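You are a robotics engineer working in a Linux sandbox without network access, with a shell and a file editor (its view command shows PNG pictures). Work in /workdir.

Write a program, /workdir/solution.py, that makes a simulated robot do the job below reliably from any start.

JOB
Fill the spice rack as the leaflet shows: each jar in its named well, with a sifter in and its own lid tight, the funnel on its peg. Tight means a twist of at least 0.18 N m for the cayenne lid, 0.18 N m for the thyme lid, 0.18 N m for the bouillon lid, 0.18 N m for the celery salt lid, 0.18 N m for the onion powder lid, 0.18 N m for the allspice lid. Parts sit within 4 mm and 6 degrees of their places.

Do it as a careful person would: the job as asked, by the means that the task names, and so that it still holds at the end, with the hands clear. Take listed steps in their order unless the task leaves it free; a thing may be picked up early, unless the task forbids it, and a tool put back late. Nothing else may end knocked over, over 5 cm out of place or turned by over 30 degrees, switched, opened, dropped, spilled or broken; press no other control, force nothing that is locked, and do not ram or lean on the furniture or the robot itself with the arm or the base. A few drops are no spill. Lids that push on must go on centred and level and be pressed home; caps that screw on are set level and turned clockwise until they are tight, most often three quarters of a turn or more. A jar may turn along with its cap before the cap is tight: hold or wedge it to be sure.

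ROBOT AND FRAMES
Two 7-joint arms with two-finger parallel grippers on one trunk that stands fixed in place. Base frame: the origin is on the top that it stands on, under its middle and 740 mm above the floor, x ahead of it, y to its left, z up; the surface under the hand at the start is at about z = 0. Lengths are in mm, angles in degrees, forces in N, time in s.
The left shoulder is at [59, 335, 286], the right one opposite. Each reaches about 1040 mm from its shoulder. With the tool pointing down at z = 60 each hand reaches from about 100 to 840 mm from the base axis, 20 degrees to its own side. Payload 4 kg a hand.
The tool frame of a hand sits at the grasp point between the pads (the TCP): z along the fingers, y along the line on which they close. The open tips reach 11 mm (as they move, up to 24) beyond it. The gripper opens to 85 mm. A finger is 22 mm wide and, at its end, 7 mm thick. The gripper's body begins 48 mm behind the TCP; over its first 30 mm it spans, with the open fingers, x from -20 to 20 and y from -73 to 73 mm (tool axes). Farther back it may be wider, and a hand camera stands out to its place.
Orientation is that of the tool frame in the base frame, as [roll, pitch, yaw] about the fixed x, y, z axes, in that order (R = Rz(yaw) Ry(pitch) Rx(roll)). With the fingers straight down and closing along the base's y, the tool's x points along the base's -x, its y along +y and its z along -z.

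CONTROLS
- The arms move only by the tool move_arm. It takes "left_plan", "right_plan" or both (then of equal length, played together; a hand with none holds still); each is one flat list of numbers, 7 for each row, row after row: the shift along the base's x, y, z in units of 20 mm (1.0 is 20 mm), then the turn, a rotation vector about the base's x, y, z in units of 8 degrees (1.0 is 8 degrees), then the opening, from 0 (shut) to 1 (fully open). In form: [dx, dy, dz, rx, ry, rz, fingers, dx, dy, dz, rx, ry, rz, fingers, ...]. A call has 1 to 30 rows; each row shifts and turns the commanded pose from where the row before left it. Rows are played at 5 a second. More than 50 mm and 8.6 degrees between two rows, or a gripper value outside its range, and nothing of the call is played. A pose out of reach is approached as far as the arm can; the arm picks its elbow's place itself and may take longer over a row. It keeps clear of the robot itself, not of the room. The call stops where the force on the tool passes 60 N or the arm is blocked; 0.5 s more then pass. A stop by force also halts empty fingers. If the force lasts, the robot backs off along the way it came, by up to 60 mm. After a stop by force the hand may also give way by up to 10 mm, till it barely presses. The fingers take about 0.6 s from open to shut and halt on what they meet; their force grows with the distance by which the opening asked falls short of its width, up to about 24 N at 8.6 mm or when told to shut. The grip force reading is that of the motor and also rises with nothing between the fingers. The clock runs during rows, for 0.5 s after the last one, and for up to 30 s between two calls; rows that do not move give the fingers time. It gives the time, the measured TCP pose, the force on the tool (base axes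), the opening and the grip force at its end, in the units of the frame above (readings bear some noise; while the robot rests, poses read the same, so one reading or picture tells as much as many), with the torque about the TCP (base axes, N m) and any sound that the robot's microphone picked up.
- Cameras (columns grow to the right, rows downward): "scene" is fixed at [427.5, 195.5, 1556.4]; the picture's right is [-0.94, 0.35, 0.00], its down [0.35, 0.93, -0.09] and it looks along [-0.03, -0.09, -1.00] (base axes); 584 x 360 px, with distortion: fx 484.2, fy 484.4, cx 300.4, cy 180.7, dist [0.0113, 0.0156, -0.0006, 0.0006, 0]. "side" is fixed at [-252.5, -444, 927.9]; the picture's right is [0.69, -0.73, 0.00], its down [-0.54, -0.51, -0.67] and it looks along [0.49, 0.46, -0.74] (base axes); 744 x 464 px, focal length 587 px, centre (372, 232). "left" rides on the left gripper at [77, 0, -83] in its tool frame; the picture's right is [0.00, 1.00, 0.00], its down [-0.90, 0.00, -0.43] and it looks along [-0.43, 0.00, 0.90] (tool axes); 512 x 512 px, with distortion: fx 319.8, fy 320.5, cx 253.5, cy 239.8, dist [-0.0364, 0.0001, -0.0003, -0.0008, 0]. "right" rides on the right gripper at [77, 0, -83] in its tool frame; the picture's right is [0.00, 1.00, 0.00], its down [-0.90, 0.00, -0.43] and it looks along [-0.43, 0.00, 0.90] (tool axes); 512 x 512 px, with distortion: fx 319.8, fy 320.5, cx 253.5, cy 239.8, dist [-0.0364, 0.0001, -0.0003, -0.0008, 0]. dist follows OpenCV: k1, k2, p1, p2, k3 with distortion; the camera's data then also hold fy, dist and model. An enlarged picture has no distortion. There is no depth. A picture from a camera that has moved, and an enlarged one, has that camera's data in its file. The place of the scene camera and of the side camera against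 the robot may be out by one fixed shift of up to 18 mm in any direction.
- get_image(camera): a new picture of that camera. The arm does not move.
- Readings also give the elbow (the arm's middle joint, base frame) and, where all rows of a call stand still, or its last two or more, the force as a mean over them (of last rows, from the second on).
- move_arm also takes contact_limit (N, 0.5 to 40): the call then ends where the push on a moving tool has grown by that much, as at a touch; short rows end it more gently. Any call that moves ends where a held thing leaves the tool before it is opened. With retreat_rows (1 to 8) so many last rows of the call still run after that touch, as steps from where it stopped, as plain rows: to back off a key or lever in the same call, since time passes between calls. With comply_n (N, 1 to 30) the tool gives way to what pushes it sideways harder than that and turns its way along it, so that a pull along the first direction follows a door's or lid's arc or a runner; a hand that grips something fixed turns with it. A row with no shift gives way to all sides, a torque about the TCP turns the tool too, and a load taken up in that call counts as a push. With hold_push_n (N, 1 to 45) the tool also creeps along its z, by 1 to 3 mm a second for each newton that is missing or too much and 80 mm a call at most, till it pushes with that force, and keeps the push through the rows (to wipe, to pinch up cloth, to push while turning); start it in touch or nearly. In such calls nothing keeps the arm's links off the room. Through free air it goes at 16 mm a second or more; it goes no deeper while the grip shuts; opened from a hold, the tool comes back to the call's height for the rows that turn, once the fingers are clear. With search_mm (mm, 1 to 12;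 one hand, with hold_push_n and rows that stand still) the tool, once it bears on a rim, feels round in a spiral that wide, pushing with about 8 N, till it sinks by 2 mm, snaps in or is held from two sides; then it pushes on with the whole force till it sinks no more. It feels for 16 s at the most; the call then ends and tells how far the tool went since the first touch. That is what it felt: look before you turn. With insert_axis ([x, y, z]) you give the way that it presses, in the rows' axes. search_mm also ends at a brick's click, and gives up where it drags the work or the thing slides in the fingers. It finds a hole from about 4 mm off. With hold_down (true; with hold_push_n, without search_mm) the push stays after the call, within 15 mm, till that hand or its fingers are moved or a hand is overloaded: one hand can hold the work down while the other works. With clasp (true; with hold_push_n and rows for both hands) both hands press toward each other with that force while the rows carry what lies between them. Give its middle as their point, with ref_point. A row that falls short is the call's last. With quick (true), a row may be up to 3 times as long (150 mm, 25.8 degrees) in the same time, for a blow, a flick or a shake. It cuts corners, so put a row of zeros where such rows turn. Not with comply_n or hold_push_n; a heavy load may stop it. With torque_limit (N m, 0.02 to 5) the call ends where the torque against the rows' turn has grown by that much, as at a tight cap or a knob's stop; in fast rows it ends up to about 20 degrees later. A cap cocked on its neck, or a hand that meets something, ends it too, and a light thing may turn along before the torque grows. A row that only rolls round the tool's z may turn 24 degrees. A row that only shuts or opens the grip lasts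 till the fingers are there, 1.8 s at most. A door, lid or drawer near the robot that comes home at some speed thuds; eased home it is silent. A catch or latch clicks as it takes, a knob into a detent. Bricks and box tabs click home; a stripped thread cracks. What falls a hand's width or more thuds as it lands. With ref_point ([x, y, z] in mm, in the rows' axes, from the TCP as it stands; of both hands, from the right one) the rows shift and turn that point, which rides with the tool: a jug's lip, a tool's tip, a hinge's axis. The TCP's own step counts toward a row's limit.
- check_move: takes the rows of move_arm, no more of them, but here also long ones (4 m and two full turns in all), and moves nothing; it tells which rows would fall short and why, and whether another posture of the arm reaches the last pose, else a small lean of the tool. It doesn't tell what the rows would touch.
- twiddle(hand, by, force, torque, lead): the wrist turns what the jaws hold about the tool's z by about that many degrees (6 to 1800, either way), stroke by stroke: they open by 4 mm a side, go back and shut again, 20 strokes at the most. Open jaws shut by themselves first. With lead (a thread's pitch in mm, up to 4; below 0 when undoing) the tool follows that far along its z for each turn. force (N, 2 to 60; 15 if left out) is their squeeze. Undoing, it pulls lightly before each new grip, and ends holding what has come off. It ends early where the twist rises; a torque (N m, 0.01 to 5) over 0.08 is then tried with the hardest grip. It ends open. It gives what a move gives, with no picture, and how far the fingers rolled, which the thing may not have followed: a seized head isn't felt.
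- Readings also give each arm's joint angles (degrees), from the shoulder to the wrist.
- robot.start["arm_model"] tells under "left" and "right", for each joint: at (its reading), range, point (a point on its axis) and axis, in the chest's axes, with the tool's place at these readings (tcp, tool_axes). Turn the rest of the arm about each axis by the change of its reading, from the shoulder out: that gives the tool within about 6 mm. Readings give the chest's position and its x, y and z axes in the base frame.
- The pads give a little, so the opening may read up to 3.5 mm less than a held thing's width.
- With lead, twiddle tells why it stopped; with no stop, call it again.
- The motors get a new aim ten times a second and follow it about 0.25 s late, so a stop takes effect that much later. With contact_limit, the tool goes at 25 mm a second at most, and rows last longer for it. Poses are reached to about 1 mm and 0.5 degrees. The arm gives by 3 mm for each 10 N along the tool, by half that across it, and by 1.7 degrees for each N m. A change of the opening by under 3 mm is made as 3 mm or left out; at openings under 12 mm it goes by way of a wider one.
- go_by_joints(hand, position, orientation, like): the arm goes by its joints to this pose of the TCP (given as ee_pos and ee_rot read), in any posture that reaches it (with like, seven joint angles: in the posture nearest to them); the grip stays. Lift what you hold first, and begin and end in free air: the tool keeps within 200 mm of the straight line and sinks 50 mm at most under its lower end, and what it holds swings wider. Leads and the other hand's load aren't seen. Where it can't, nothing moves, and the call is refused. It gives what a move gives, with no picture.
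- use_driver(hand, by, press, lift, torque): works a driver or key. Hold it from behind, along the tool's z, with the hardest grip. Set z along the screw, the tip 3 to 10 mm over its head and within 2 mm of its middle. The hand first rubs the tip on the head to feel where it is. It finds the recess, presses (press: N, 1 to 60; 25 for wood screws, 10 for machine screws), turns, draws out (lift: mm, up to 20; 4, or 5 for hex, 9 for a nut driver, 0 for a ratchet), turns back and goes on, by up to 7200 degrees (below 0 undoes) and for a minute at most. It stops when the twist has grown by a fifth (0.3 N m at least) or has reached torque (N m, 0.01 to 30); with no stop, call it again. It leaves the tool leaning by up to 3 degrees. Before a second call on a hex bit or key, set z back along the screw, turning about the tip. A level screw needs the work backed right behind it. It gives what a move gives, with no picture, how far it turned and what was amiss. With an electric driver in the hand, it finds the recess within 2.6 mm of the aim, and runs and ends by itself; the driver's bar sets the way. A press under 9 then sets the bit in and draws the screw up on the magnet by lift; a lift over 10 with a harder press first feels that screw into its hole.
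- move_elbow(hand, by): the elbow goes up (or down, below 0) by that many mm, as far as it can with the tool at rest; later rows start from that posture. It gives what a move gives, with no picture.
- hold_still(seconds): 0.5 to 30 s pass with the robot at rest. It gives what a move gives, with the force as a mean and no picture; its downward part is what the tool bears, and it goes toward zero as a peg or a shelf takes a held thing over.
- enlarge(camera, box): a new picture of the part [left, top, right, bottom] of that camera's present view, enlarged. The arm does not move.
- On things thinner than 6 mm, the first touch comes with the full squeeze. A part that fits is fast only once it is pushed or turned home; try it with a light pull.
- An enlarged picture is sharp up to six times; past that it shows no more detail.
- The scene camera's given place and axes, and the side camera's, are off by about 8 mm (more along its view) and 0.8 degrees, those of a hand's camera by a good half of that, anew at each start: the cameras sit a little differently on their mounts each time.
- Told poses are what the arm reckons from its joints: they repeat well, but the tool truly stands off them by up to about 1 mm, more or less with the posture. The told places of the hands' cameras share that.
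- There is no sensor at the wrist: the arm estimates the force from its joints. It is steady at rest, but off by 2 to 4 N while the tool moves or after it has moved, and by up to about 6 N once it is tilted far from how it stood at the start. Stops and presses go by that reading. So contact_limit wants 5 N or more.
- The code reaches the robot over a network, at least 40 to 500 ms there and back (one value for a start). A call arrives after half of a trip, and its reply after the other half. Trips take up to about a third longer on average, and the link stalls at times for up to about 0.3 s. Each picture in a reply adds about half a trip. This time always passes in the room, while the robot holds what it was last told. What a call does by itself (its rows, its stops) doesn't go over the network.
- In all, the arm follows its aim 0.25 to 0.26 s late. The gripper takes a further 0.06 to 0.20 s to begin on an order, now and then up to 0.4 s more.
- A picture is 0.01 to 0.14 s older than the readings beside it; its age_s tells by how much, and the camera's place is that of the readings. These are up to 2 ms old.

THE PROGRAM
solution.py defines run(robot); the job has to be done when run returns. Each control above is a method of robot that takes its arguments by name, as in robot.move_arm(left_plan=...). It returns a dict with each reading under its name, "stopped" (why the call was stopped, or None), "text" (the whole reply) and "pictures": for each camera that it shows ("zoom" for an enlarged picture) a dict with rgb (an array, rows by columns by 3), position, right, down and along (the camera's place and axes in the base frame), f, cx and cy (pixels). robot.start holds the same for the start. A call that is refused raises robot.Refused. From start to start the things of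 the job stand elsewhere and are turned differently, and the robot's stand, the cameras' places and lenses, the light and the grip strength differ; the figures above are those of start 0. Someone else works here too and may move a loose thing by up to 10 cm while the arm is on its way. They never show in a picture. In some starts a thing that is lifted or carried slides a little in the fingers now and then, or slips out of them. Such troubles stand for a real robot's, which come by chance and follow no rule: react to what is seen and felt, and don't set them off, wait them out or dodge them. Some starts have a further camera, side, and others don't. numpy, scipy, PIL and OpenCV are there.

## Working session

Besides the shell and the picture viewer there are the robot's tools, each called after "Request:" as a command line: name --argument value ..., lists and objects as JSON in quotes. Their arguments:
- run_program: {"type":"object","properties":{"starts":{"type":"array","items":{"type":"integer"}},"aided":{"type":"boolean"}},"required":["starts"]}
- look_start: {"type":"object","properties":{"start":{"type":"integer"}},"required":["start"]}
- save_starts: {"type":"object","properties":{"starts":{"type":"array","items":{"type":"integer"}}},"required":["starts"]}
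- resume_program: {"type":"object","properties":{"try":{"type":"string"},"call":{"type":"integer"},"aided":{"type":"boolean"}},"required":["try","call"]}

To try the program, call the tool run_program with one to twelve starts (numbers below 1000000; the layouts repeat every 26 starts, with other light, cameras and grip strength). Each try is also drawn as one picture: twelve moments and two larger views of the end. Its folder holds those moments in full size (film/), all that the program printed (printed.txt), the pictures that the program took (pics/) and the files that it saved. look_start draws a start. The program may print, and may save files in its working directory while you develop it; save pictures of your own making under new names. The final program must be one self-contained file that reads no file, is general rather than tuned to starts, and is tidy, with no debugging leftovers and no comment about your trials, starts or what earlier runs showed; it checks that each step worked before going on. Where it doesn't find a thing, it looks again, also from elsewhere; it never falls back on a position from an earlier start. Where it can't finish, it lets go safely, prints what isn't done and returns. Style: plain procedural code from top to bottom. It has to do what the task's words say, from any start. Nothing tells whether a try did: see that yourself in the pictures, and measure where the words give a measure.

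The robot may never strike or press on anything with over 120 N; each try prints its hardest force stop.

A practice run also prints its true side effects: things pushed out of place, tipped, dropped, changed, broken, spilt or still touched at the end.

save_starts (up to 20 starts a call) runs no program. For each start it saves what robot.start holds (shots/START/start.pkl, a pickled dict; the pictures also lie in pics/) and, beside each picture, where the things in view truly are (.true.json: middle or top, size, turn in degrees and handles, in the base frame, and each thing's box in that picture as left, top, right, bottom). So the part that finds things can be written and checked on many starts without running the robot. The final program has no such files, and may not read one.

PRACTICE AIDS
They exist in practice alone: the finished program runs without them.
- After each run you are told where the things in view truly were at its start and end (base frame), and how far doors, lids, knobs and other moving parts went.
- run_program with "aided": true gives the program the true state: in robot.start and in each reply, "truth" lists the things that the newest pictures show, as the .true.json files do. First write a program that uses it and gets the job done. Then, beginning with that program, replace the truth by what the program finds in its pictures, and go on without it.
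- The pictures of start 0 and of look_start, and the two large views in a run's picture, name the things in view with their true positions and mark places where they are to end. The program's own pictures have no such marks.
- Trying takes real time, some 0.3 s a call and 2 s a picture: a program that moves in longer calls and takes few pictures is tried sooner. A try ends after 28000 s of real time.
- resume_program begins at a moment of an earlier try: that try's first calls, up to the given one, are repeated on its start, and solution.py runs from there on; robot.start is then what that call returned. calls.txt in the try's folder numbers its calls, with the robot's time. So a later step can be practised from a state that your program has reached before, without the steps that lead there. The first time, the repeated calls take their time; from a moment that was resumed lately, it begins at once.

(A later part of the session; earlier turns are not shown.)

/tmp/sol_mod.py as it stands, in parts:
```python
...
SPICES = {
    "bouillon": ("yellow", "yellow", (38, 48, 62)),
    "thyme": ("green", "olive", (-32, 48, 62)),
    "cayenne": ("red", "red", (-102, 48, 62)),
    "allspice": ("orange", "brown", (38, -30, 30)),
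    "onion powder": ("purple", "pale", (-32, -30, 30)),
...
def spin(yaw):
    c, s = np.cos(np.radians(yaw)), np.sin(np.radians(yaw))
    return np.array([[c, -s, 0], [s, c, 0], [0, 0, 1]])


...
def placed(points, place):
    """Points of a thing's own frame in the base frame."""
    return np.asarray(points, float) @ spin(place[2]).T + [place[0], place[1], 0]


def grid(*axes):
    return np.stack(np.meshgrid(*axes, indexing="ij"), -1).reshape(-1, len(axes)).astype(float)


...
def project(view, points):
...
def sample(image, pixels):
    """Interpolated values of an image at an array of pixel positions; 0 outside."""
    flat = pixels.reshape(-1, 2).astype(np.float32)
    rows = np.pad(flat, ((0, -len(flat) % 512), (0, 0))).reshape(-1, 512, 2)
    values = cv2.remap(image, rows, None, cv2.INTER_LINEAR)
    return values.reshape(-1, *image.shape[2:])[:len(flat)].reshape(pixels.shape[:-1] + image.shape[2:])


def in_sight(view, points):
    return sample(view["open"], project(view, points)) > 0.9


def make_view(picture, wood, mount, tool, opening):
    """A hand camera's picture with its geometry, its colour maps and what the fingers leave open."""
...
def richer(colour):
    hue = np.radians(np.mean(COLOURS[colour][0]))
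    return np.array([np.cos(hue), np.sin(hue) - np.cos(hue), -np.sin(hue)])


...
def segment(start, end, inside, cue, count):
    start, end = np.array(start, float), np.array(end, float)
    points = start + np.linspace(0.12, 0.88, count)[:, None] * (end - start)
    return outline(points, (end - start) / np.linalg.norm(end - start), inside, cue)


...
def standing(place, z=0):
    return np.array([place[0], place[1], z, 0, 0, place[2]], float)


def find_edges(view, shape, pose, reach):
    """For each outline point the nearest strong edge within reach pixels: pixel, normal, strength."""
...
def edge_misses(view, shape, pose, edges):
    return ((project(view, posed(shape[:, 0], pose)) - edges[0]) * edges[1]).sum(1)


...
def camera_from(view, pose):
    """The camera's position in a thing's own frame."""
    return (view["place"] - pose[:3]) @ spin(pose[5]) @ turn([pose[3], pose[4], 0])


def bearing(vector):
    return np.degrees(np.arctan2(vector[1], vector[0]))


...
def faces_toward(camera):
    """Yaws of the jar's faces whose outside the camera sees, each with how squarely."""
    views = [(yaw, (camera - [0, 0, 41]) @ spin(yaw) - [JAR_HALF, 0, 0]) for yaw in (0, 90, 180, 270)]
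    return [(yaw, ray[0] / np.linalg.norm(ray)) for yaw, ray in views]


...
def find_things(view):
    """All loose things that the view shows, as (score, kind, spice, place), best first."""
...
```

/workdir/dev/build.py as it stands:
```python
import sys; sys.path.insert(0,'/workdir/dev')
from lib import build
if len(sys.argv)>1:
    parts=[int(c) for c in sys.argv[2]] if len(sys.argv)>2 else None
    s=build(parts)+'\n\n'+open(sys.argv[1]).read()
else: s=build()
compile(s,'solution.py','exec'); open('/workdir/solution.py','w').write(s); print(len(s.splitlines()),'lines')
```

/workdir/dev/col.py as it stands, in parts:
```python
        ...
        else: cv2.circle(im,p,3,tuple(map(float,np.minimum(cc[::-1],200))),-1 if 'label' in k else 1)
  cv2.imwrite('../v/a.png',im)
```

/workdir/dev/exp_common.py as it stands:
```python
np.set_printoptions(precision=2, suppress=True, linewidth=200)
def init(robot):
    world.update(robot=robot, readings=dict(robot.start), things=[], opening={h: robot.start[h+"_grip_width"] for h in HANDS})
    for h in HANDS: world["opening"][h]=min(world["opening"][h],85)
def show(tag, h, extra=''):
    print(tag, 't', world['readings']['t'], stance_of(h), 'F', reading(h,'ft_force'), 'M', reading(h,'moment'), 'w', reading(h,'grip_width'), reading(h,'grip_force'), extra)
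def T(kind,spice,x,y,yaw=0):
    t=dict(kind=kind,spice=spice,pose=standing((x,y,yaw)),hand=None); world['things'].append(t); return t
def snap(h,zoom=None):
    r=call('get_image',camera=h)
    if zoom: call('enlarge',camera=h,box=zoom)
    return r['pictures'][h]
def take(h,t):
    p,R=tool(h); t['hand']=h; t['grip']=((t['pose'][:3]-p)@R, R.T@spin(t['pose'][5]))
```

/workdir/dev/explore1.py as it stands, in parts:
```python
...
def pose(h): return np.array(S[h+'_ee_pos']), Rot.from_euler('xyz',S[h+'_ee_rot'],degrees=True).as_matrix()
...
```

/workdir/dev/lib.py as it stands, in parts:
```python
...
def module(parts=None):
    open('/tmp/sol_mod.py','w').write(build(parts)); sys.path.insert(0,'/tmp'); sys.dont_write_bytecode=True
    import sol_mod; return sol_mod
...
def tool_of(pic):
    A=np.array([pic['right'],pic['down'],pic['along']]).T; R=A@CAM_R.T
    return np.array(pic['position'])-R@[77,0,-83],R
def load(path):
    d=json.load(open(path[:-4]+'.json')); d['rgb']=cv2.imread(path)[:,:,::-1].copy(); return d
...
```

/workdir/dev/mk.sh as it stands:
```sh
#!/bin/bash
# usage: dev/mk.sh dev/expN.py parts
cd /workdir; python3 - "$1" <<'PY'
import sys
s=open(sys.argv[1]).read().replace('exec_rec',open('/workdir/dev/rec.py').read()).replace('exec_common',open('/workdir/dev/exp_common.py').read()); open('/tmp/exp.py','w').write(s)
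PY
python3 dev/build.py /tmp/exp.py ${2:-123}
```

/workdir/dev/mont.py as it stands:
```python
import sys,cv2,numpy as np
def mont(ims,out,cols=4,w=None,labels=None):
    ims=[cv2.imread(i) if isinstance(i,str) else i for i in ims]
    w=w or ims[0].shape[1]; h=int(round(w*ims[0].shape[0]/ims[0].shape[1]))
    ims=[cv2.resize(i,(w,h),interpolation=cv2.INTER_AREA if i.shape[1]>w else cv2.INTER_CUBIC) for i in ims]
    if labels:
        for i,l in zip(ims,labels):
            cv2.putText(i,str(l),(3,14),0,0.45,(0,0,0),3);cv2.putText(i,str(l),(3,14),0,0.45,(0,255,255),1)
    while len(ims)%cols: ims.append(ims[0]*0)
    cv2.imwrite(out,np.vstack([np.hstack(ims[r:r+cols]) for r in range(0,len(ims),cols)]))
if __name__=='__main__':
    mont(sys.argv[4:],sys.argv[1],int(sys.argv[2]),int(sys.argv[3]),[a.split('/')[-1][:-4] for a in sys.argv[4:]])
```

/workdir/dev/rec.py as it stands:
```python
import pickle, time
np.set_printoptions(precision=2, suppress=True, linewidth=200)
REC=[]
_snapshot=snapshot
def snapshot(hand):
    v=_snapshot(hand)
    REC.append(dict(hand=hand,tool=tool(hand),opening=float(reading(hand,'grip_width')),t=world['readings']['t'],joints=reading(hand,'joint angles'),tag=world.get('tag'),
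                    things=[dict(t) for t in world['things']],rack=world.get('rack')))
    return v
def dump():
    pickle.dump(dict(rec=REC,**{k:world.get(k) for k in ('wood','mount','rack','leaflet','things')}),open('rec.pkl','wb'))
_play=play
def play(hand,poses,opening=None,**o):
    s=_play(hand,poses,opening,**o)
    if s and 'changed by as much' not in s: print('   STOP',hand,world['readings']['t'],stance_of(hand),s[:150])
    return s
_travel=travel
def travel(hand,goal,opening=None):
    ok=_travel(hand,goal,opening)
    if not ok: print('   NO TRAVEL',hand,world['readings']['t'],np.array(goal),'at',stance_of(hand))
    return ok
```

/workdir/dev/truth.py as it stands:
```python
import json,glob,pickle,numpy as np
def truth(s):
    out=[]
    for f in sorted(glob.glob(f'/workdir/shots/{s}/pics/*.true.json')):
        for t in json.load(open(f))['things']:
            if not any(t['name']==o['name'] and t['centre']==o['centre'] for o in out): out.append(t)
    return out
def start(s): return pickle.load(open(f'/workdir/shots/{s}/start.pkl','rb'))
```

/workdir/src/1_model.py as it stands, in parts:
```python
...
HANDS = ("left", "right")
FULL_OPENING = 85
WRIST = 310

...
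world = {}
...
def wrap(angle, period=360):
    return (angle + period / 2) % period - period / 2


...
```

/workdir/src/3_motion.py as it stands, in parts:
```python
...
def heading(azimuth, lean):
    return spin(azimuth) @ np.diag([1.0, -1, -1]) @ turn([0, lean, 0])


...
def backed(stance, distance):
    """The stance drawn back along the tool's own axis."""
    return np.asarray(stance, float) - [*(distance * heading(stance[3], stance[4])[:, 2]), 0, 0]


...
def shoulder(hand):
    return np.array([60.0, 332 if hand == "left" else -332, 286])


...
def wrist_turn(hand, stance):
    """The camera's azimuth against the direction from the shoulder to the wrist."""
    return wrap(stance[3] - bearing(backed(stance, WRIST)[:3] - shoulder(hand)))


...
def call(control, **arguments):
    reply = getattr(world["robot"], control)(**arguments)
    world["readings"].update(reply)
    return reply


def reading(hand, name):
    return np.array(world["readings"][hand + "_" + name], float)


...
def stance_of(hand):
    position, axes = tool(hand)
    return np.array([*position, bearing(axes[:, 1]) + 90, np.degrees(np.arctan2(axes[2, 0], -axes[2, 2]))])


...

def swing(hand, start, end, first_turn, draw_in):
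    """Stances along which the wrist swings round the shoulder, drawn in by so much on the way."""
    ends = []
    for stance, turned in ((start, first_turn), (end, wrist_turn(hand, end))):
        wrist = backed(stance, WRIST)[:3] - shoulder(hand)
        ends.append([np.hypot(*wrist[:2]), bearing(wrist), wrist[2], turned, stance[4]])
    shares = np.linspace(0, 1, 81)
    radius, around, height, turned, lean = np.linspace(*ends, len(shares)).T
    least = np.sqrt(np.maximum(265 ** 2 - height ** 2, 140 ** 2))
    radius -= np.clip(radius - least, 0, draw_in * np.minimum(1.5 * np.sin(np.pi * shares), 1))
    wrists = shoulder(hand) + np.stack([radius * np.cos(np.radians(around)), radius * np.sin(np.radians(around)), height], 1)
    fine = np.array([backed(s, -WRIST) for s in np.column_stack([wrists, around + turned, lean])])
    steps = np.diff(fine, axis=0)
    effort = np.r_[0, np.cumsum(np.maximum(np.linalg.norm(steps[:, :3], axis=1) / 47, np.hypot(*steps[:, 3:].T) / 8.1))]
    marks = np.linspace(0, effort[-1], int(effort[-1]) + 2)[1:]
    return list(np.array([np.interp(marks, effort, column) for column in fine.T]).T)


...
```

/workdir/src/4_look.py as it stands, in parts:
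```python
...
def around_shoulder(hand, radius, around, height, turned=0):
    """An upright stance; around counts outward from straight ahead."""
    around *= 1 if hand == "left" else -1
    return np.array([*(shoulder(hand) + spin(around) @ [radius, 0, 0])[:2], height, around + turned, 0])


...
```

```bash
cd /workdir; cat > dev/runs.py <<'EOF'
from lib import *
import os
def load_run(S,name,mounted=True):
    d=f'/workdir/runs/{name}'; R=pickle.load(open(d+'/rec.pkl','rb'))
    files=[f for f in sorted(glob.glob(d+'/pics/*.png'),key=lambda f:int(os.path.basename(f).split('_')[0])) if not os.path.basename(f).startswith('000') and f.endswith(('left.png','right.png'))]
    assert len(files)==len(R['rec']),(len(files),len(R['rec']))
    for r,f in zip(R['rec'],files): r['file']=f
    R['view']=lambda i:S.make_view(load(R['rec'][i]['file']),R['wood'][R['rec'][i]['hand']],R['mount'][R['rec'][i]['hand']]*mounted,R['rec'][i]['tool'],R['rec'][i]['opening'])
    return R
EOF
cd dev; python3 -c "
from runs import *
S=module([1,2]);np.set_printoptions(precision=0,suppress=True,linewidth=200)
for n in ('018_start20','018_start4'):
  R=load_run(S,n)
  for r in R['rec']: print(r['hand'],r['t'],r['tool'][0],r['joints'])
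"; cat ../runs/018_start4/calls.txt | tr '\n' ';'
```

```text
left 5.2 [260. 220. 460.] [ -78.   23. -144.   92.   23.  102.  119.]
right 5.2 [ 260. -219.  460.] [ 32. -17.  -3.  92.   5.  96. 146.]
left 14.7 [369.  61. 259.] [-100.  -27. -118.   95.  -24.   74.  163.]
left 17.9 [360.  86. 180.] [-94. -42. -98. 107. -44.  72.  96.]
left 21.1 [354.  60. 260.] [-90. -54. -75.  96. -52.  98.  11.]
left 24.4 [362.  35. 179.] [-92. -67. -75. 101. -64.  99. -75.]
left 28.6 [ 95. -66. 401.] [ -50.  -25. -101.   75.  -25.   99.  -62.]
left 30.8 [343.  49. 399.] [-90. -27. -98.  74. -27. 101. -59.]
left 33.6 [458. 296. 400.] [-129.  -29.  -94.   75.  -29.  101.  -57.]
left 35.7 [387. 562. 399.] [-169.  -30.  -93.   75.  -31.  102.  -56.]
right 49.3 [361.  62. 259.] [ 28.  34. -42.  78.  22.  77. 118.]
right 52.5 [356.  36. 179.] [ 38.  31. -19.  92.  11.  59.  38.]
right 55.8 [345.  59. 260.] [ 54.  26.   1.  82.  -0.  72. -45.]
right 59.0 [349.  86. 179.] [  68.   34.   21.   86.  -13.   63. -126.]
right 62.6 [ 96.  66. 401.] [ 85.  12.   1.  76.  -0.  92. -90.]
right 65.4 [343. -48. 400.] [ 60.  12.  20.  77.  -4.  92. -85.]
right 68.4 [ 279. -313.  400.] [  47.  -16.   28.  101.    8.   94. -104.]
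right 73.8 [-109. -695.  400.] [  14.  -38.   80.   77.   40.  106. -129.]
left 4.1 [260. 220. 460.] [106. -26.  33.  94.  24. 105. 112.]
right 4.1 [ 261. -220.  460.] [ 10. -17. -15.  92.  -0.  96. 154.]
left 16.2 [282.  42. 259.] [104.  17.  66. 105. -17.  68. 156.]
left 19.5 [278.  69. 181.] [108.  36.  86. 118. -39.  65.  95.]
left 22.8 [267.  45. 260.] [114.  45. 106. 107. -42.  88.   8.]
left 26.2 [270.  19. 179.] [110.  46.  91. 112. -48.  76. -84.]
left 29.3 [ 94. -66. 401.] [139.  26.  88.  78. -27.  99. -60.]
left 31.5 [343.  49. 400.] [ 97.  28.  88.  78. -28. 101. -59.]
left 33.8 [458. 297. 400.] [ 58.  28.  90.  78. -29. 101. -58.]
left 36.7 [389. 560. 400.] [ 18.  29.  91.  78. -29. 101. -58.]
left 39.0 [163. 719. 400.] [-23.  29.  91.  78. -30. 101. -58.]
left 41.9 [-108.  696.  400.] [-62.  30.  91.  77. -30. 102. -58.]
right 58.5 [282.  49. 261.] [ 26.  29. -53.  89.  24.  74. 114.]
right 61.8 [281.  22. 180.] [ 38.  26. -28. 102.  14.  56.  34.]
right 65.1 [266.  45. 261.] [ 54.  19. -10.  93.   4.  68. -49.]
right 68.5 [268.  71. 180.] [  69.   27.   10.   97.   -5.   57. -132.]
right 71.5 [ 95.  66. 401.] [ 78.  12.  -8.  76.   2.  92. -91.]
right 74.4 [342. -48. 398.] [ 51.  11.   8.  77.  -2.  92. -88.]
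right 76.5 [ 459. -298.  400.] [ 24.  12.  26.  77.  -6.  93. -84.]
right 79.4 [ 389. -560.  401.] [ -2.  14.  45.  77.  -9.  93. -80.]
right 81.5 [ 163. -718.  399.] [-33.  16.  59.  77. -14.  94. -74.]
right 83.8 [-109. -694.  400.] [-66.  20.  72.  78. -18.  96. -70.]
1 1.7 s move_arm;2 4.1 s move_arm;3 4.2 s get_image;4 4.5 s get_image;5 12.3 s move_arm;6 13.9 s move_arm;7 16.2 s move_arm;8 16.3 s get_image;9 19.5 s move_arm;10 19.7 s get_image;11 22.8 s move_arm;12 23.0 s get_image;13 26.2 s move_arm;14 26.4 s get_image;15 29.3 s move_arm;16 29.5 s get_image;17 31.5 s move_arm;18 31.6 s get_image;19 33.8 s move_arm;20 33.9 s get_image;21 36.7 s move_arm;22 36.8 s get_image;23 39.0 s move_arm;24 39.1 s get_image;25 41.9 s move_arm;26 42.1 s get_image;27 48.6 s move_arm;28 50.5 s move_elbow;29 57.2 s move_arm;30 58.5 s move_arm;31 58.6 s get_image;32 61.8 s move_arm;33 61.9 s get_image;34 65.1 s move_arm;35 65.2 s get_image;36 68.5 s move_arm;37 68.7 s get_image;38 71.5 s move_arm;39 71.6 s get_image;40 74.4 s move_arm;41 74.5 s get_image;42 76.5 s move_arm;43 76.7 s get_image;44 79.4 s move_arm;45 79.5 s get_image;46 81.5 s move_arm;47 81.7 s get_image;48 83.8 s move_arm;49 84.0 s get_image;
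```

View /workdir/runs/018_start20/film.png

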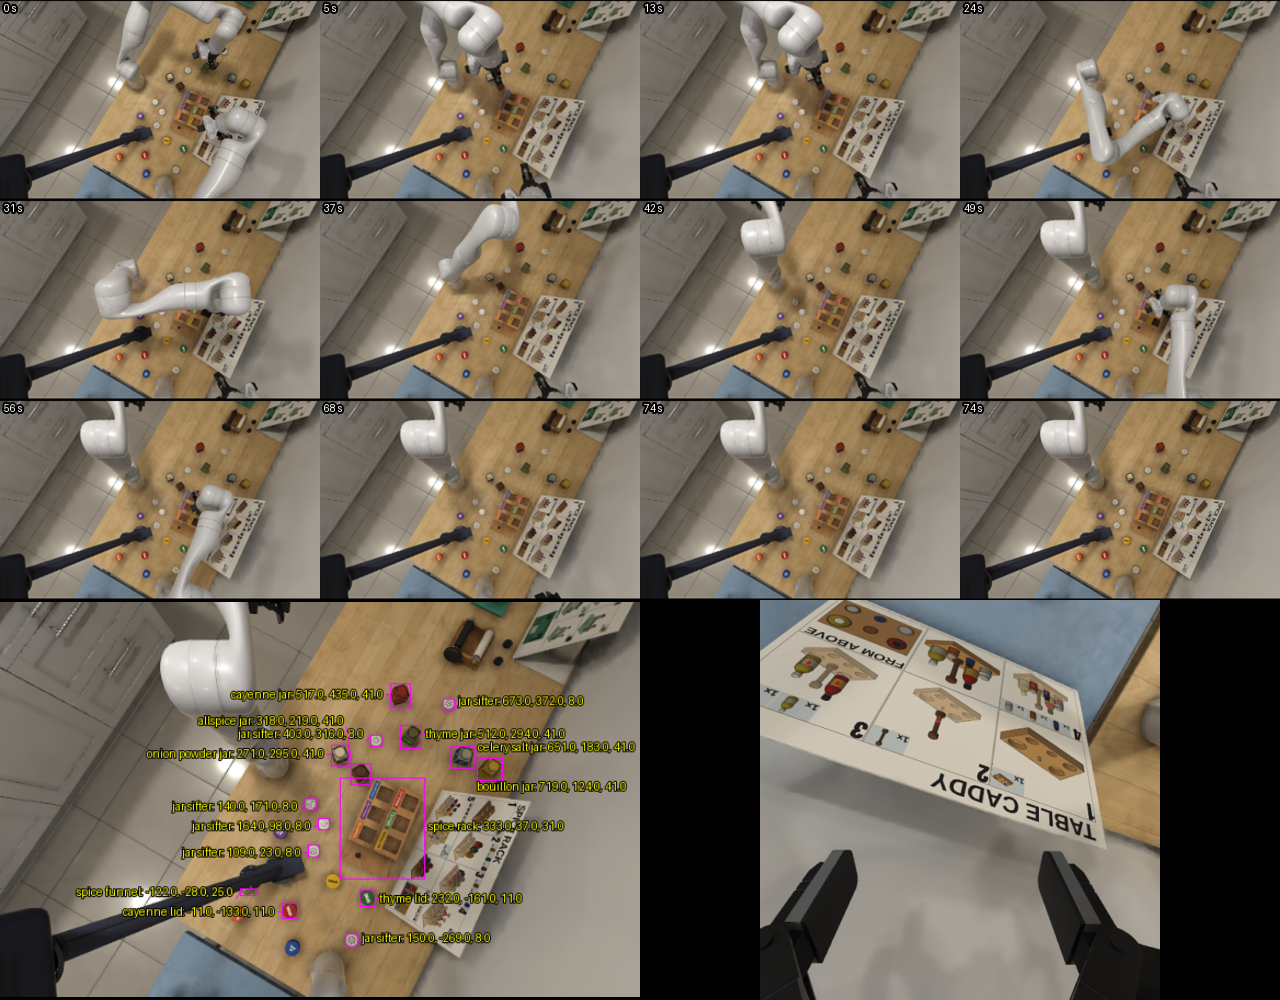

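```bash
cd /workdir
python3 - <<'EOF'
p='/workdir/src/3_motion.py'; s=open(p).read()
s=s.replace('''def swing(''','''def elbow_up(hand, stance):
    """Roughly the joint angles that reach a stance with the elbow straight over the arm."""
    wrist, side = backed(stance, WRIST)[:3] - shoulder(hand), -1 if hand == "left" else 1
    span = np.linalg.norm(wrist)
    lift = np.degrees(np.arccos(wrist[2] / span) - np.arccos((UPPER_ARM ** 2 + span ** 2 - FOREARM ** 2) / (2 * UPPER_ARM * span)))
    bend = np.degrees(np.arccos((span ** 2 - UPPER_ARM ** 2 - FOREARM ** 2) / (2 * UPPER_ARM * FOREARM)))
    return [side * bearing(wrist), lift, 0, bend, 0, 180 - lift - bend, side * wrist_turn(hand, stance)]


def go_elbow_up(hand, stance):
    orientation = Rotation.from_matrix(heading(*stance[3:])).as_euler("xyz", degrees=True)
    try:
        call("go_by_joints", hand=hand, position=stance[:3].tolist(), orientation=orientation.tolist(),
             like=np.round(elbow_up(hand, stance), 1).tolist())
    except world["robot"].Refused:
        return False
    return True


def swing(''')
open(p,'w').write(s)
p='/workdir/src/1_model.py'; s=open(p).read()
s=s.replace("WRIST = 310","UPPER_ARM, FOREARM, WRIST = 421, 314, 310")
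open(p,'w').write(s)
EOF
cat > dev/exp7.py <<'EOF'
exec_rec
def run(robot):
    world.update(robot=robot, readings=dict(robot.start), things=[], opening={h: 85 for h in HANDS}, wood={}, mount={h: np.zeros(6) for h in HANDS}, calibrated=False)
    def go(h,s):
        s=np.array(s,float); t=world['readings']['t']; j=reading(h,'joint angles')
        o=Rotation.from_matrix(heading(*s[3:])).as_euler("xyz", degrees=True)
        try: r=call("go_by_joints", hand=h, position=s[:3].tolist(), orientation=o.tolist(), like=np.round(elbow_up(h,s),1).tolist())
        except robot.Refused as e: print('refused',s,str(e)[:200]); return
        print(h,s,'dt',round(r['t']-t,1),'maxdj',abs(reading(h,'joint angles')-j).max().round(),reading(h,'joint angles'),np.round(elbow_up(h,s)),wrap(stance_of(h)-s),r['stopped'],[l for l in r['text'].splitlines() if not l.startswith(('left','right','chest','t:'))])
    print(reading('left','joint angles'),reading('right','joint angles'))
    go('left',[260,220,460,180,-10]);go('right',[260,-220,460,180,-10])
    go('right',around_shoulder('right',180,-10,380))
    go('left',[360,60,240,-130,0])
    go('left',[360,60,240,50,0])
    go('left',[200,600,240,50,0])
    go('left',[400,0,240,0,0])
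    go('left',[600,300,170,0,0])
    go('left',[300,400,170,0,0])
    go('left',[220,400,170,0,-30])
    go('left',[220,400,170,0,-30])
EOF
dev/mk.sh dev/exp7.py 1234
```

```text
948 lines
```

Request:
run_program --starts '[20]'

```text
start 20: the program ran to its end; ended at 48 s after 11 calls; force stops 0; side effects: none; picture: runs/019_start20/film.png
truly, at the start (base frame, mm): spice rack middle [333.0, 37.0, 31.0], turned -130.0 degrees; cayenne jar middle [517.0, 435.0, 41.0], turned 91.0 degrees; jar sifter middle [673.0, 372.0, 8.0], turned -135.0 degrees; thyme jar middle [512.0, 294.0, 41.0], turned 36.0 degrees; jar sifter middle [140.0, 171.0, 8.0], turned 173.0 degrees; bouillon jar middle [719.0, 124.0, 41.0], turned -144.0 degrees; jar sifter middle [403.0, 316.0, 8.0], turned -19.0 degrees; celery salt jar middle [651.0, 183.0, 41.0], turned -34.0 degrees; jar sifter middle [164.0, 98.0, 8.0], turned -58.0 degrees; onion powder jar middle [271.0, 295.0, 41.0], turned -85.0 degrees; jar sifter middle [150.0, -269.0, 8.0], turned 19.0 degrees; allspice jar middle [318.0, 219.0, 41.0], turned -161.0 degrees; jar sifter middle [109.0, 23.0, 8.0], turned -176.0 degrees; spice funnel middle [-122.0, -28.0, 25.0], turned 104.0 degrees; cayenne lid middle [-11.0, -133.0, 11.0], turned 96.0 degrees; thyme lid middle [232.0, -161.0, 11.0], turned 96.0 degrees
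truly, at the end (base frame, mm): spice rack middle [333.0, 37.0, 31.0], turned -130.0 degrees; cayenne jar middle [517.0, 435.0, 41.0], turned 91.0 degrees; jar sifter middle [673.0, 372.0, 8.0], turned -135.0 degrees; thyme jar middle [512.0, 294.0, 41.0], turned 36.0 degrees; jar sifter middle [140.0, 171.0, 8.0], turned 173.0 degrees; bouillon jar middle [719.0, 124.0, 41.0], turned -144.0 degrees; jar sifter middle [403.0, 316.0, 8.0], turned -19.0 degrees; celery salt jar middle [651.0, 183.0, 41.0], turned -34.0 degrees; jar sifter middle [164.0, 98.0, 8.0], turned -58.0 degrees; onion powder jar middle [271.0, 295.0, 41.0], turned -85.0 degrees; jar sifter middle [150.0, -269.0, 8.0], turned 19.0 degrees; allspice jar middle [318.0, 219.0, 41.0], turned -161.0 degrees; jar sifter middle [109.0, 23.0, 8.0], turned -176.0 degrees; spice funnel middle [-122.0, -28.0, 25.0], turned 104.0 degrees; cayenne lid middle [-11.0, -133.0, 11.0], turned 96.0 degrees; thyme lid middle [232.0, -161.0, 11.0], turned 96.0 degrees
[-40.2  34.7 -75.4  95.1  34.4  77.4 139.4] [ 38.6  17.   -6.5  81.1   1.9  82.  135. ]
left [260. 220. 460. 180. -10.] dt 4.3 maxdj 78.0 [ 38.  -16.9   0.8  92.8   6.3  96.  143.8] [ 37. -17.   0.  93.   0. 104. 143.] [-0.1  -0.4   0.5  -0.02 -0.1 ] None []
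right [ 260. -220.  460.  180.  -10.] dt 2.3 maxdj 34.0 [ 37.6 -17.    0.5  92.9   6.3  96.  144.3] [ 37. -17.   0.  93.   0. 104. 143.] [-0.5  -0.4   0.    0.28 -0.1 ] None []
right [ 237.27 -300.74  380.     10.      0.  ] dt 8.0 maxdj 143.0 [  9.4 -18.6   0.2 107.7   0.1  91.    1. ] [ 10. -19.   0. 108.   0.  91.   0.] [ 0.03  0.24  0.2   0.2  -0.1 ] None []
left [ 360.   60.  240. -130.    0.] dt 3.6 maxdj 55.0 [43.1 16.9  1.7 99.3 -0.5 63.9 88.5] [42. 17.  0. 99.  0. 64. 88.] [ 0.5 -0.2  0.2  0.2 -0.1] None []
left [360.  60. 240.  50.   0.] dt 9.8 maxdj 180.0 [ 42.4  16.6   0.9  99.7  -0.4  63.4 -91.1] [ 42.  17.   0.  99.   0.  64. -92.] [ 0.1  0.2  0.2 -0.2 -0.1] None []
left [200. 600. 240.  50.   0.] dt 6.1 maxdj 104.0 [-58.1   4.1   4.9 115.6  -0.2  60.3  13. ] [-62.   4.   0. 116.   0.  60.  12.] [-0.1 -0.1  0.   0.1  0. ] None []
left [400.   0. 240.   0.   0.] dt 5.4 maxdj 101.0 [ 42.5  25.5  -2.   86.2   0.8  68.2 -44.8] [ 44.  26.   0.  86.   0.  68. -44.] [ 0.3  0.2 -0.1  0.2  0. ] None []
left [600. 300. 170.   0.   0.] dt 2.9 maxdj 42.0 [ 3.6 37.9  1.3 78.1 -1.2 64.  -2.4] [ 3. 38.  0. 78.  0. 64. -3.] [0.4 0.2 0.  0.3 0. ] None []
left [300. 400. 170.   0.   0.] dt 3.1 maxdj 54.0 [-13.4   4.1   3.6 131.8  -0.6  44.1  17.2] [-16.   4.   0. 132.   0.  44.  16.] [-0.2  0.   0.2  0.2  0.1] None []
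left [220. 400. 170.   0. -30.] dt 2.0 maxdj 23.0 [  4.4  18.4  21.2 124.7   2.6  67.   15.9] [-12.  18.   0. 124.   0.  38.  12.] [ 0.4  0.5  0.3 -0.  -0.2] None []
left [220. 400. 170.   0. -30.] dt 0.9 maxdj 0.0 [  4.3  18.4  21.1 124.7   2.5  67.   16. ] [-12.  18.   0. 124.   0.  38.  12.] [ 0.4  0.4  0.1 -0.1 -0.2] None []
```

```bash
cd /workdir/dev; cat > m1.py <<'EOF'
from runs import *
from mont import mont
S=module([1,2])
R=load_run(S,'018_start25'); M=R['mount']['right']; W=R['wood']['right']
def view(f,w=44):
    p=load('../runs/'+f); return S.make_view(p,W,M,tool_of(p),w)
def plane(v,o,ex,ey,xs,ys,res,step=10):
    X,Y=np.meshgrid(np.arange(xs[0],xs[1],res),np.arange(ys[1],ys[0],-res))
    P=np.array(o,float)+X[...,None]*np.array(ex)+Y[...,None]*np.array(ey)
    im=np.clip(S.sample(v['rgb'],S.project(v,P)),0,255).astype(np.uint8)[:,:,::-1].copy()
    for x in range(xs[0],xs[1],step):
        for y in range(ys[0],ys[1],step): cv2.drawMarker(im,(int((x-xs[0])/res),int((ys[1]-y)/res)),(255,255,0),cv2.MARKER_CROSS,7)
        cv2.putText(im,str(x),(int((x-xs[0])/res),im.shape[0]-3),0,.4,(255,0,0))
    for y in range(ys[0],ys[1],step): cv2.putText(im,str(y),(0,int((ys[1]-y)/res)),0,.4,(255,0,0))
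    return im
if __name__=='__main__':
    o=[]
    sp=S.spin(115); v=view('011_start25/pics/017_right.png')
    o.append(plane(v,np.array([495.3,94,0])+22*sp[:,0],sp[:,1],[0,0,1],(-40,40),(0,80),.16))
    o.append(plane(v,np.array([495.3,94,82]),sp[:,1],-sp[:,0],(-40,40),(-40,40),.16))
    sp=S.spin(6); v=view('012_start25/pics/031_zoom.png',54)
    o.append(plane(v,np.array([406.3,51.4,44])+22*sp[:,0],sp[:,1],[0,0,1],(-40,40),(0,80),.16))
    o.append(plane(v,np.array([406.3,51.4,126]),sp[:,1],-sp[:,0],(-40,40),(-40,40),.16))
    v=view('013_start25/pics/076_zoom.png',70)
    o.append(plane(v,np.array([406.5,51.4,133.3]),sp[:,1],-sp[:,0],(-30,30),(-30,30),.12))
    v=view('013_start25/pics/080_zoom.png',70); sp=S.spin(90)
    o.append(plane(v,np.array([594,-420,21]),sp[:,1],-sp[:,0],(-40,40),(-40,40),.16))
    mont(o,'../v/a.png',3,500)
EOF
python3 m1.py
```

```text
(no output)
```

View /workdir/v/a.png

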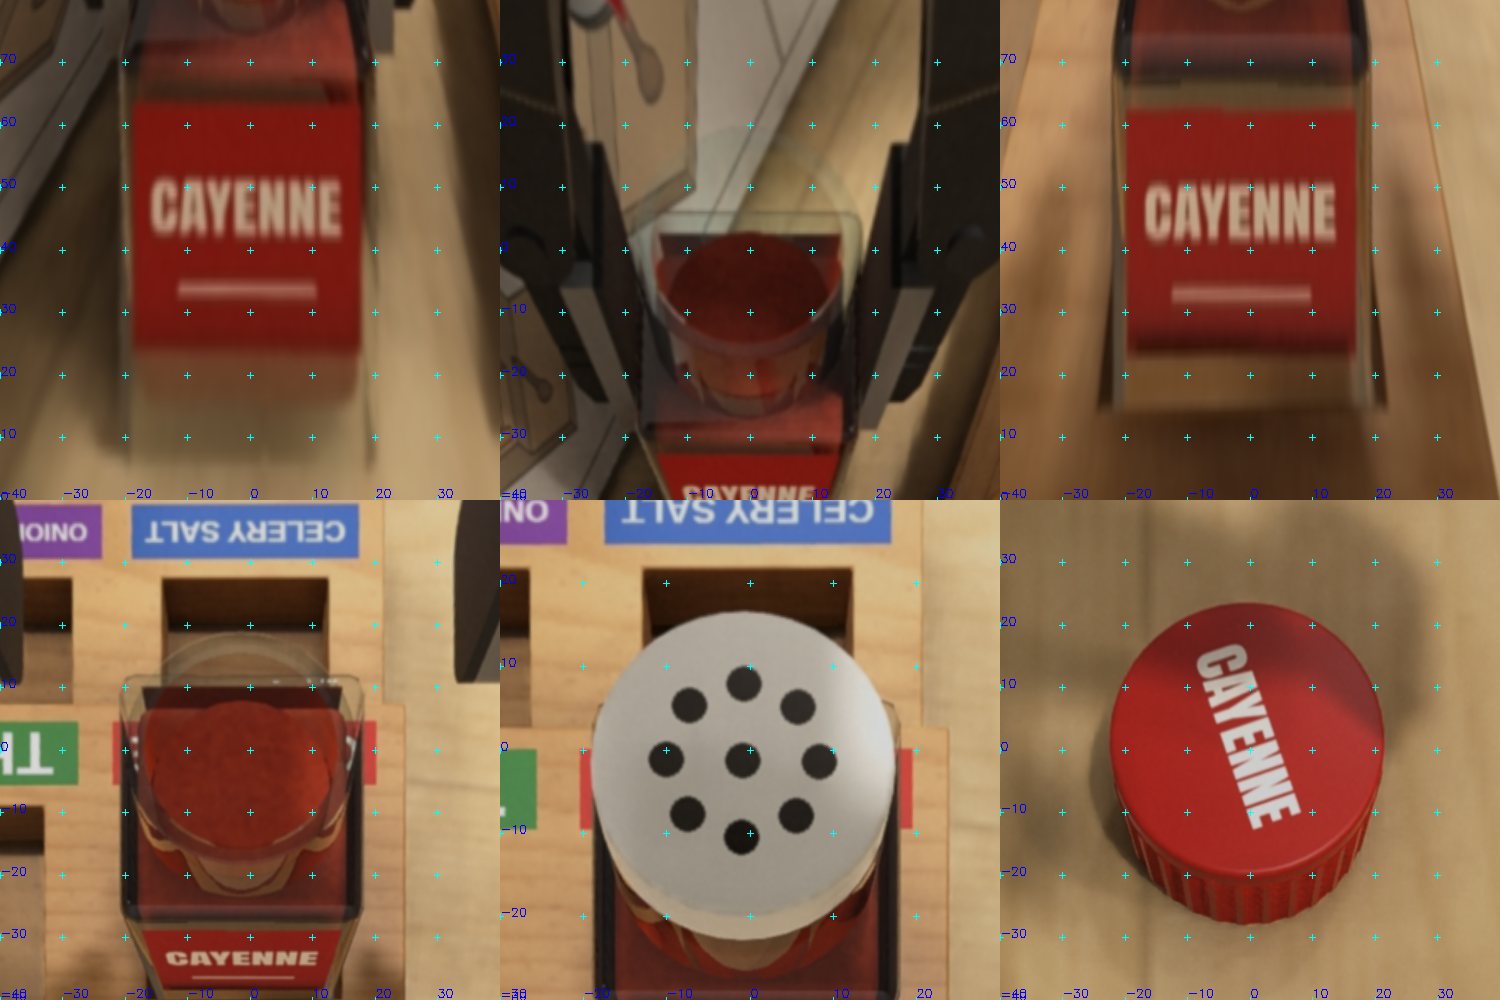

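```bash
cd /workdir/dev; cat > m2.py <<'EOF'
from runs import *
from truth import truth
from mont import mont
from scipy.optimize import least_squares
S=module([1,2]);np.set_printoptions(precision=2,suppress=True,linewidth=200)
obs=[];crops=[]
def shape(p,yaw,cue):
    d,h,z0,z1=p; R=S.spin(yaw)
    lo,hi=(np.array([[d,y,z] for y in(-h,h)])@R.T for z in(z0,z1));m=(lo+hi).mean(0)/2
    return np.vstack([S.segment(*hi,m,cue,8),S.segment(*lo,m,cue,8)]+[S.segment(lo[i],hi[i],m,cue,8) for i in(0,1)])
p0=np.array([22,18.5,22,62.])
for s in (0,6,20,25,1,4):
    R=load_run(S,f'018_start{s}')
    for i in range(len(R['rec'])):
        v=R['view'](i)
        for t in truth(s):
            if not t['name'].endswith('jar'): continue
            sp=t['name'][:-4];pose=S.standing((*t['centre'][:2],t['yaw']));cam=S.camera_from(v,pose)
            if S.in_sight(v,S.placed(S.grid([-22,22],[-22,22],[0,82]),pose[[0,1,5]])).all():
                c=S.project(v,pose[:3]+[0,0,50]);k=int(48*320/((pose[:3]+[0,0,50]-v['place'])@v['axes'][:,2])*1.3)
                im=cv2.getRectSubPix(np.clip(v['rgb'],0,255).astype(np.uint8)[:,:,::-1].copy(),(2*k,2*k),tuple(map(float,c)));crops.append((sp,im))
                for yaw,f in S.faces_toward(cam):
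                    if f>.3 and np.linalg.norm(cam)<480 and sp not in('cayenne','bouillon'):
                        e=S.find_edges(v,shape(p0,yaw,S.richer(S.SPICES[sp][0])),pose,2.0);obs.append((dict(place=v['place'],axes=v['axes'],focal=v['focal'],centre=v['centre'],dist=v['dist']),yaw,pose,e))
print(len(obs),len(crops))
f=lambda p:np.concatenate([S.edge_misses(v,shape(p,yaw,S.ANY),pose,e)[e[2]>.12] for v,yaw,pose,e in obs])
r=least_squares(f,p0,loss='cauchy',f_scale=.5);print(r.x,np.median(abs(r.fun)))
rng=np.random.default_rng(0);ims=[]
for sp in S.SPICES:
    c=[im for a,im in crops if a==sp];ims+=[c[i] for i in rng.choice(len(c),12,False)]
mont(ims,'../v/a.png',12,125)
EOF
python3 m2.py
```

```text
19 162
[22.94 18.58 22.59 62.52] 0.4297091172252383
```

View /workdir/v/a.png

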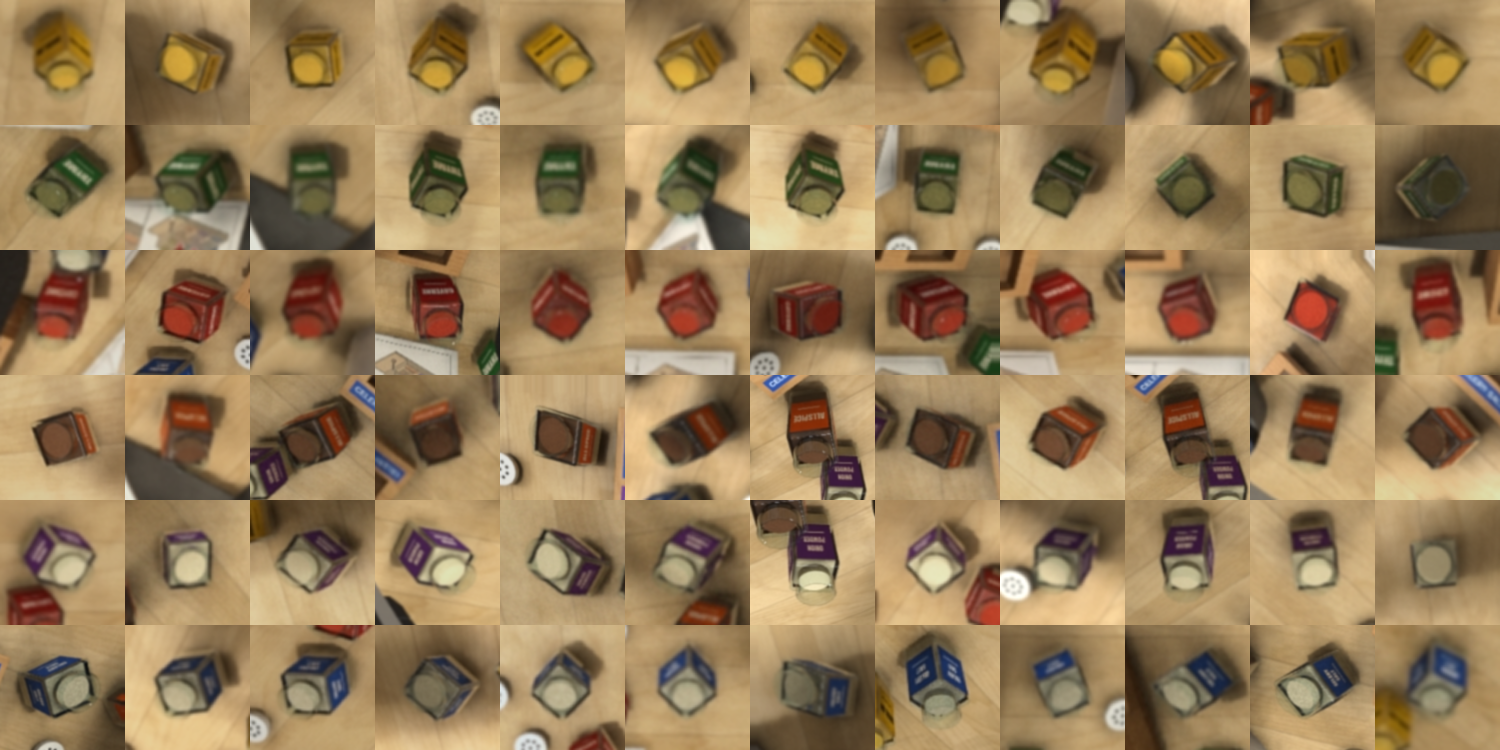

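```bash
cd /workdir/dev; cat > eval_runs.py <<'EOF'
from runs import *
from truth import truth
import time
S=module([1,2]);np.set_printoptions(precision=2,suppress=True,linewidth=200)
rows=[];t0=time.time();n=0
for s in (0,6,20,25,1,4):
    R=load_run(S,f'018_start{s}');T=truth(s);rp=R['rack']
    for k in range(len(R['rec'])):
        v=R['view'](k);F=S.find_things(v);used=set();n+=1
        for t in T:
            if 'rack' in t['name']: continue
            kind=t['name'].split()[-1];sp=' '.join(t['name'].split()[:-1]) if kind in('jar','lid') else None
            P=S.placed(S.grid([-20,20],[-20,20],[0,t['size'][2]]),(*t['centre'][:2],t['yaw']))
            m=[i for i,f in enumerate(F) if f[1]==kind and f[2]==sp and np.hypot(*(f[3][:2]-t['centre'][:2]))<15]
            used|=set(m)
            if S.in_sight(v,P).all():
                f=F[m[0]] if m else None
                rows.append(('T',kind,sp,f[0] if f else 0,s,k,t['centre'],S.wrap(f[3][2]-t['yaw'],90) if f else 0,np.hypot(*(f[3][:2]-t['centre'][:2])) if f else 0))
        for i,f in enumerate(F):
            q=(np.append(f[3][:2],0)-[*rp[:2],0])@S.spin(rp[2])
            if i in used or (abs(q[0])<150 and abs(q[1])<90): continue
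            if f[1]=='lid' and f[2] not in('cayenne','thyme'): rows.append(('U',f[1],f[2],f[0],s,k,f[3].round(),0))
            else: rows.append(('F',f[1],f[2],f[0],s,k,f[3].round(),0))
print('time/pic',(time.time()-t0)/n)
for kind in ('jar','lid','sifter','funnel'):
    T=sorted([r for r in rows if r[0]=='T' and r[1]==kind],key=lambda r:r[3]);F=sorted([r for r in rows if r[0]=='F' and r[1]==kind],key=lambda r:-r[3])
    print(kind,len(T),'true pct',np.percentile([r[3] for r in T],[2,10,25,50]),'pos',np.percentile([r[8] for r in T],[50,90,98]),'yaw err',np.percentile([abs(r[7]) for r in T],[50,90,98]) if kind=='jar' else '')
    for r in T[:6]: print('   low',r[2],round(r[3],2),*r[4:7])
    for r in F[:6]: print('   false',r[2],round(r[3],2),*r[4:7])
print('other lids',np.histogram([r[3] for r in rows if r[0]=='U'],np.arange(0,1.11,.1))[0])
EOF
python3 eval_runs.py
```

```text
time/pic 2.14234181181077
jar 162 true pct [0.   0.29 0.54 0.69] pos [ 2.15  8.23 12.43] yaw err [ 1.03  6.41 30.93]
   low thyme 0.0 0 7 [224.0, 28.0, 41.0]
   low cayenne 0 0 10 [502.0, 463.0, 41.0]
   low allspice 0.0 6 12 [74.0, -77.0, 41.0]
   low allspice 0 20 16 [318.0, 219.0, 41.0]
   low thyme 0.0 1 8 [611.0, 372.0, 41.0]
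   low allspice 0.0 4 0 [194.0, 321.0, 41.0]
   false bouillon 0.57 0 18 [382. 333.  25.]
   false allspice 0.56 0 10 [580. 372.  55.]
   false allspice 0.55 25 8 [176. 161.  29.]
   false cayenne 0.54 1 13 [211. 282.  54.]
   false cayenne 0.53 0 10 [493. 476.  58.]
   false allspice 0.48 20 16 [322. 195.  -2.]
lid 66 true pct [0.45 0.9  1.   1.  ] pos [1.2  2.52 3.41] yaw err 
   low cayenne 0 20 12 [-11.0, -133.0, 11.0]
   low cayenne 0.28 0 21 [362.0, -423.0, 11.0]
   low thyme 0.85 1 8 [419.0, -94.0, 11.0]
   low thyme 0.87 1 7 [419.0, -94.0, 11.0]
   low thyme 0.89 1 4 [419.0, -94.0, 11.0]
   low cayenne 0.89 4 6 [119.0, -212.0, 11.0]
   false cayenne 0.85 1 17 [164. 343.   0.]
   false cayenne 0.83 0 10 [544. 435.   0.]
   false cayenne 0.74 6 13 [ 190. -375.    0.]
   false cayenne 0.72 0 0 [532. 485.   0.]
   false cayenne 0.72 25 8 [456. 198.   0.]
   false cayenne 0.67 20 0 [549. 455.   0.]
sifter 243 true pct [0.95 1.   1.   1.  ] pos [1.17 2.06 2.68] yaw err 
   low None 0 1 0 [498.0, 199.0, 8.0]
   low None 0 1 1 [498.0, 199.0, 8.0]
   low None 0.8 1 15 [498.0, 199.0, 8.0]
   low None 0.9 1 2 [498.0, 199.0, 8.0]
   low None 0.92 1 11 [105.0, 458.0, 8.0]
   low None 0.95 25 8 [385.0, 152.0, 8.0]
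   false None 0.92 6 7 [ 372. -119.    0.]
   false None 0.82 4 0 [211. 207.   0.]
   false None 0.82 4 2 [204. 241.   0.]
   false None 0.82 4 4 [176. 242.   0.]
   false None 0.82 4 11 [511. 854.   0.]
   false None 0.82 4 14 [178. 236.   0.]
funnel 33 true pct [0.   0.   0.81 0.94] pos [0.62 1.65 2.01] yaw err 
   low None 0 0 1 [384.0, -267.0, 25.0]
   low None 0 0 19 [384.0, -267.0, 25.0]
   low None 0 20 6 [-122.0, -28.0, 25.0]
   low None 0 20 12 [-122.0, -28.0, 25.0]
   low None 0 20 14 [-122.0, -28.0, 25.0]
   low None 0 1 17 [237.0, 57.0, 25.0]
   false None 0.69 0 21 [ 587. -807.    0.]
   false None 0.67 20 9 [746. 542.   0.]
   false None 0.65 25 20 [740. 760.   0.]
   false None 0.63 20 14 [283. 324.   0.]
   false None 0.62 6 15 [666. 390.   0.]
   false None 0.62 20 0 [602.  24.   0.]
other lids [176  69  41  35  27  10   9   4  22  20  80]
```

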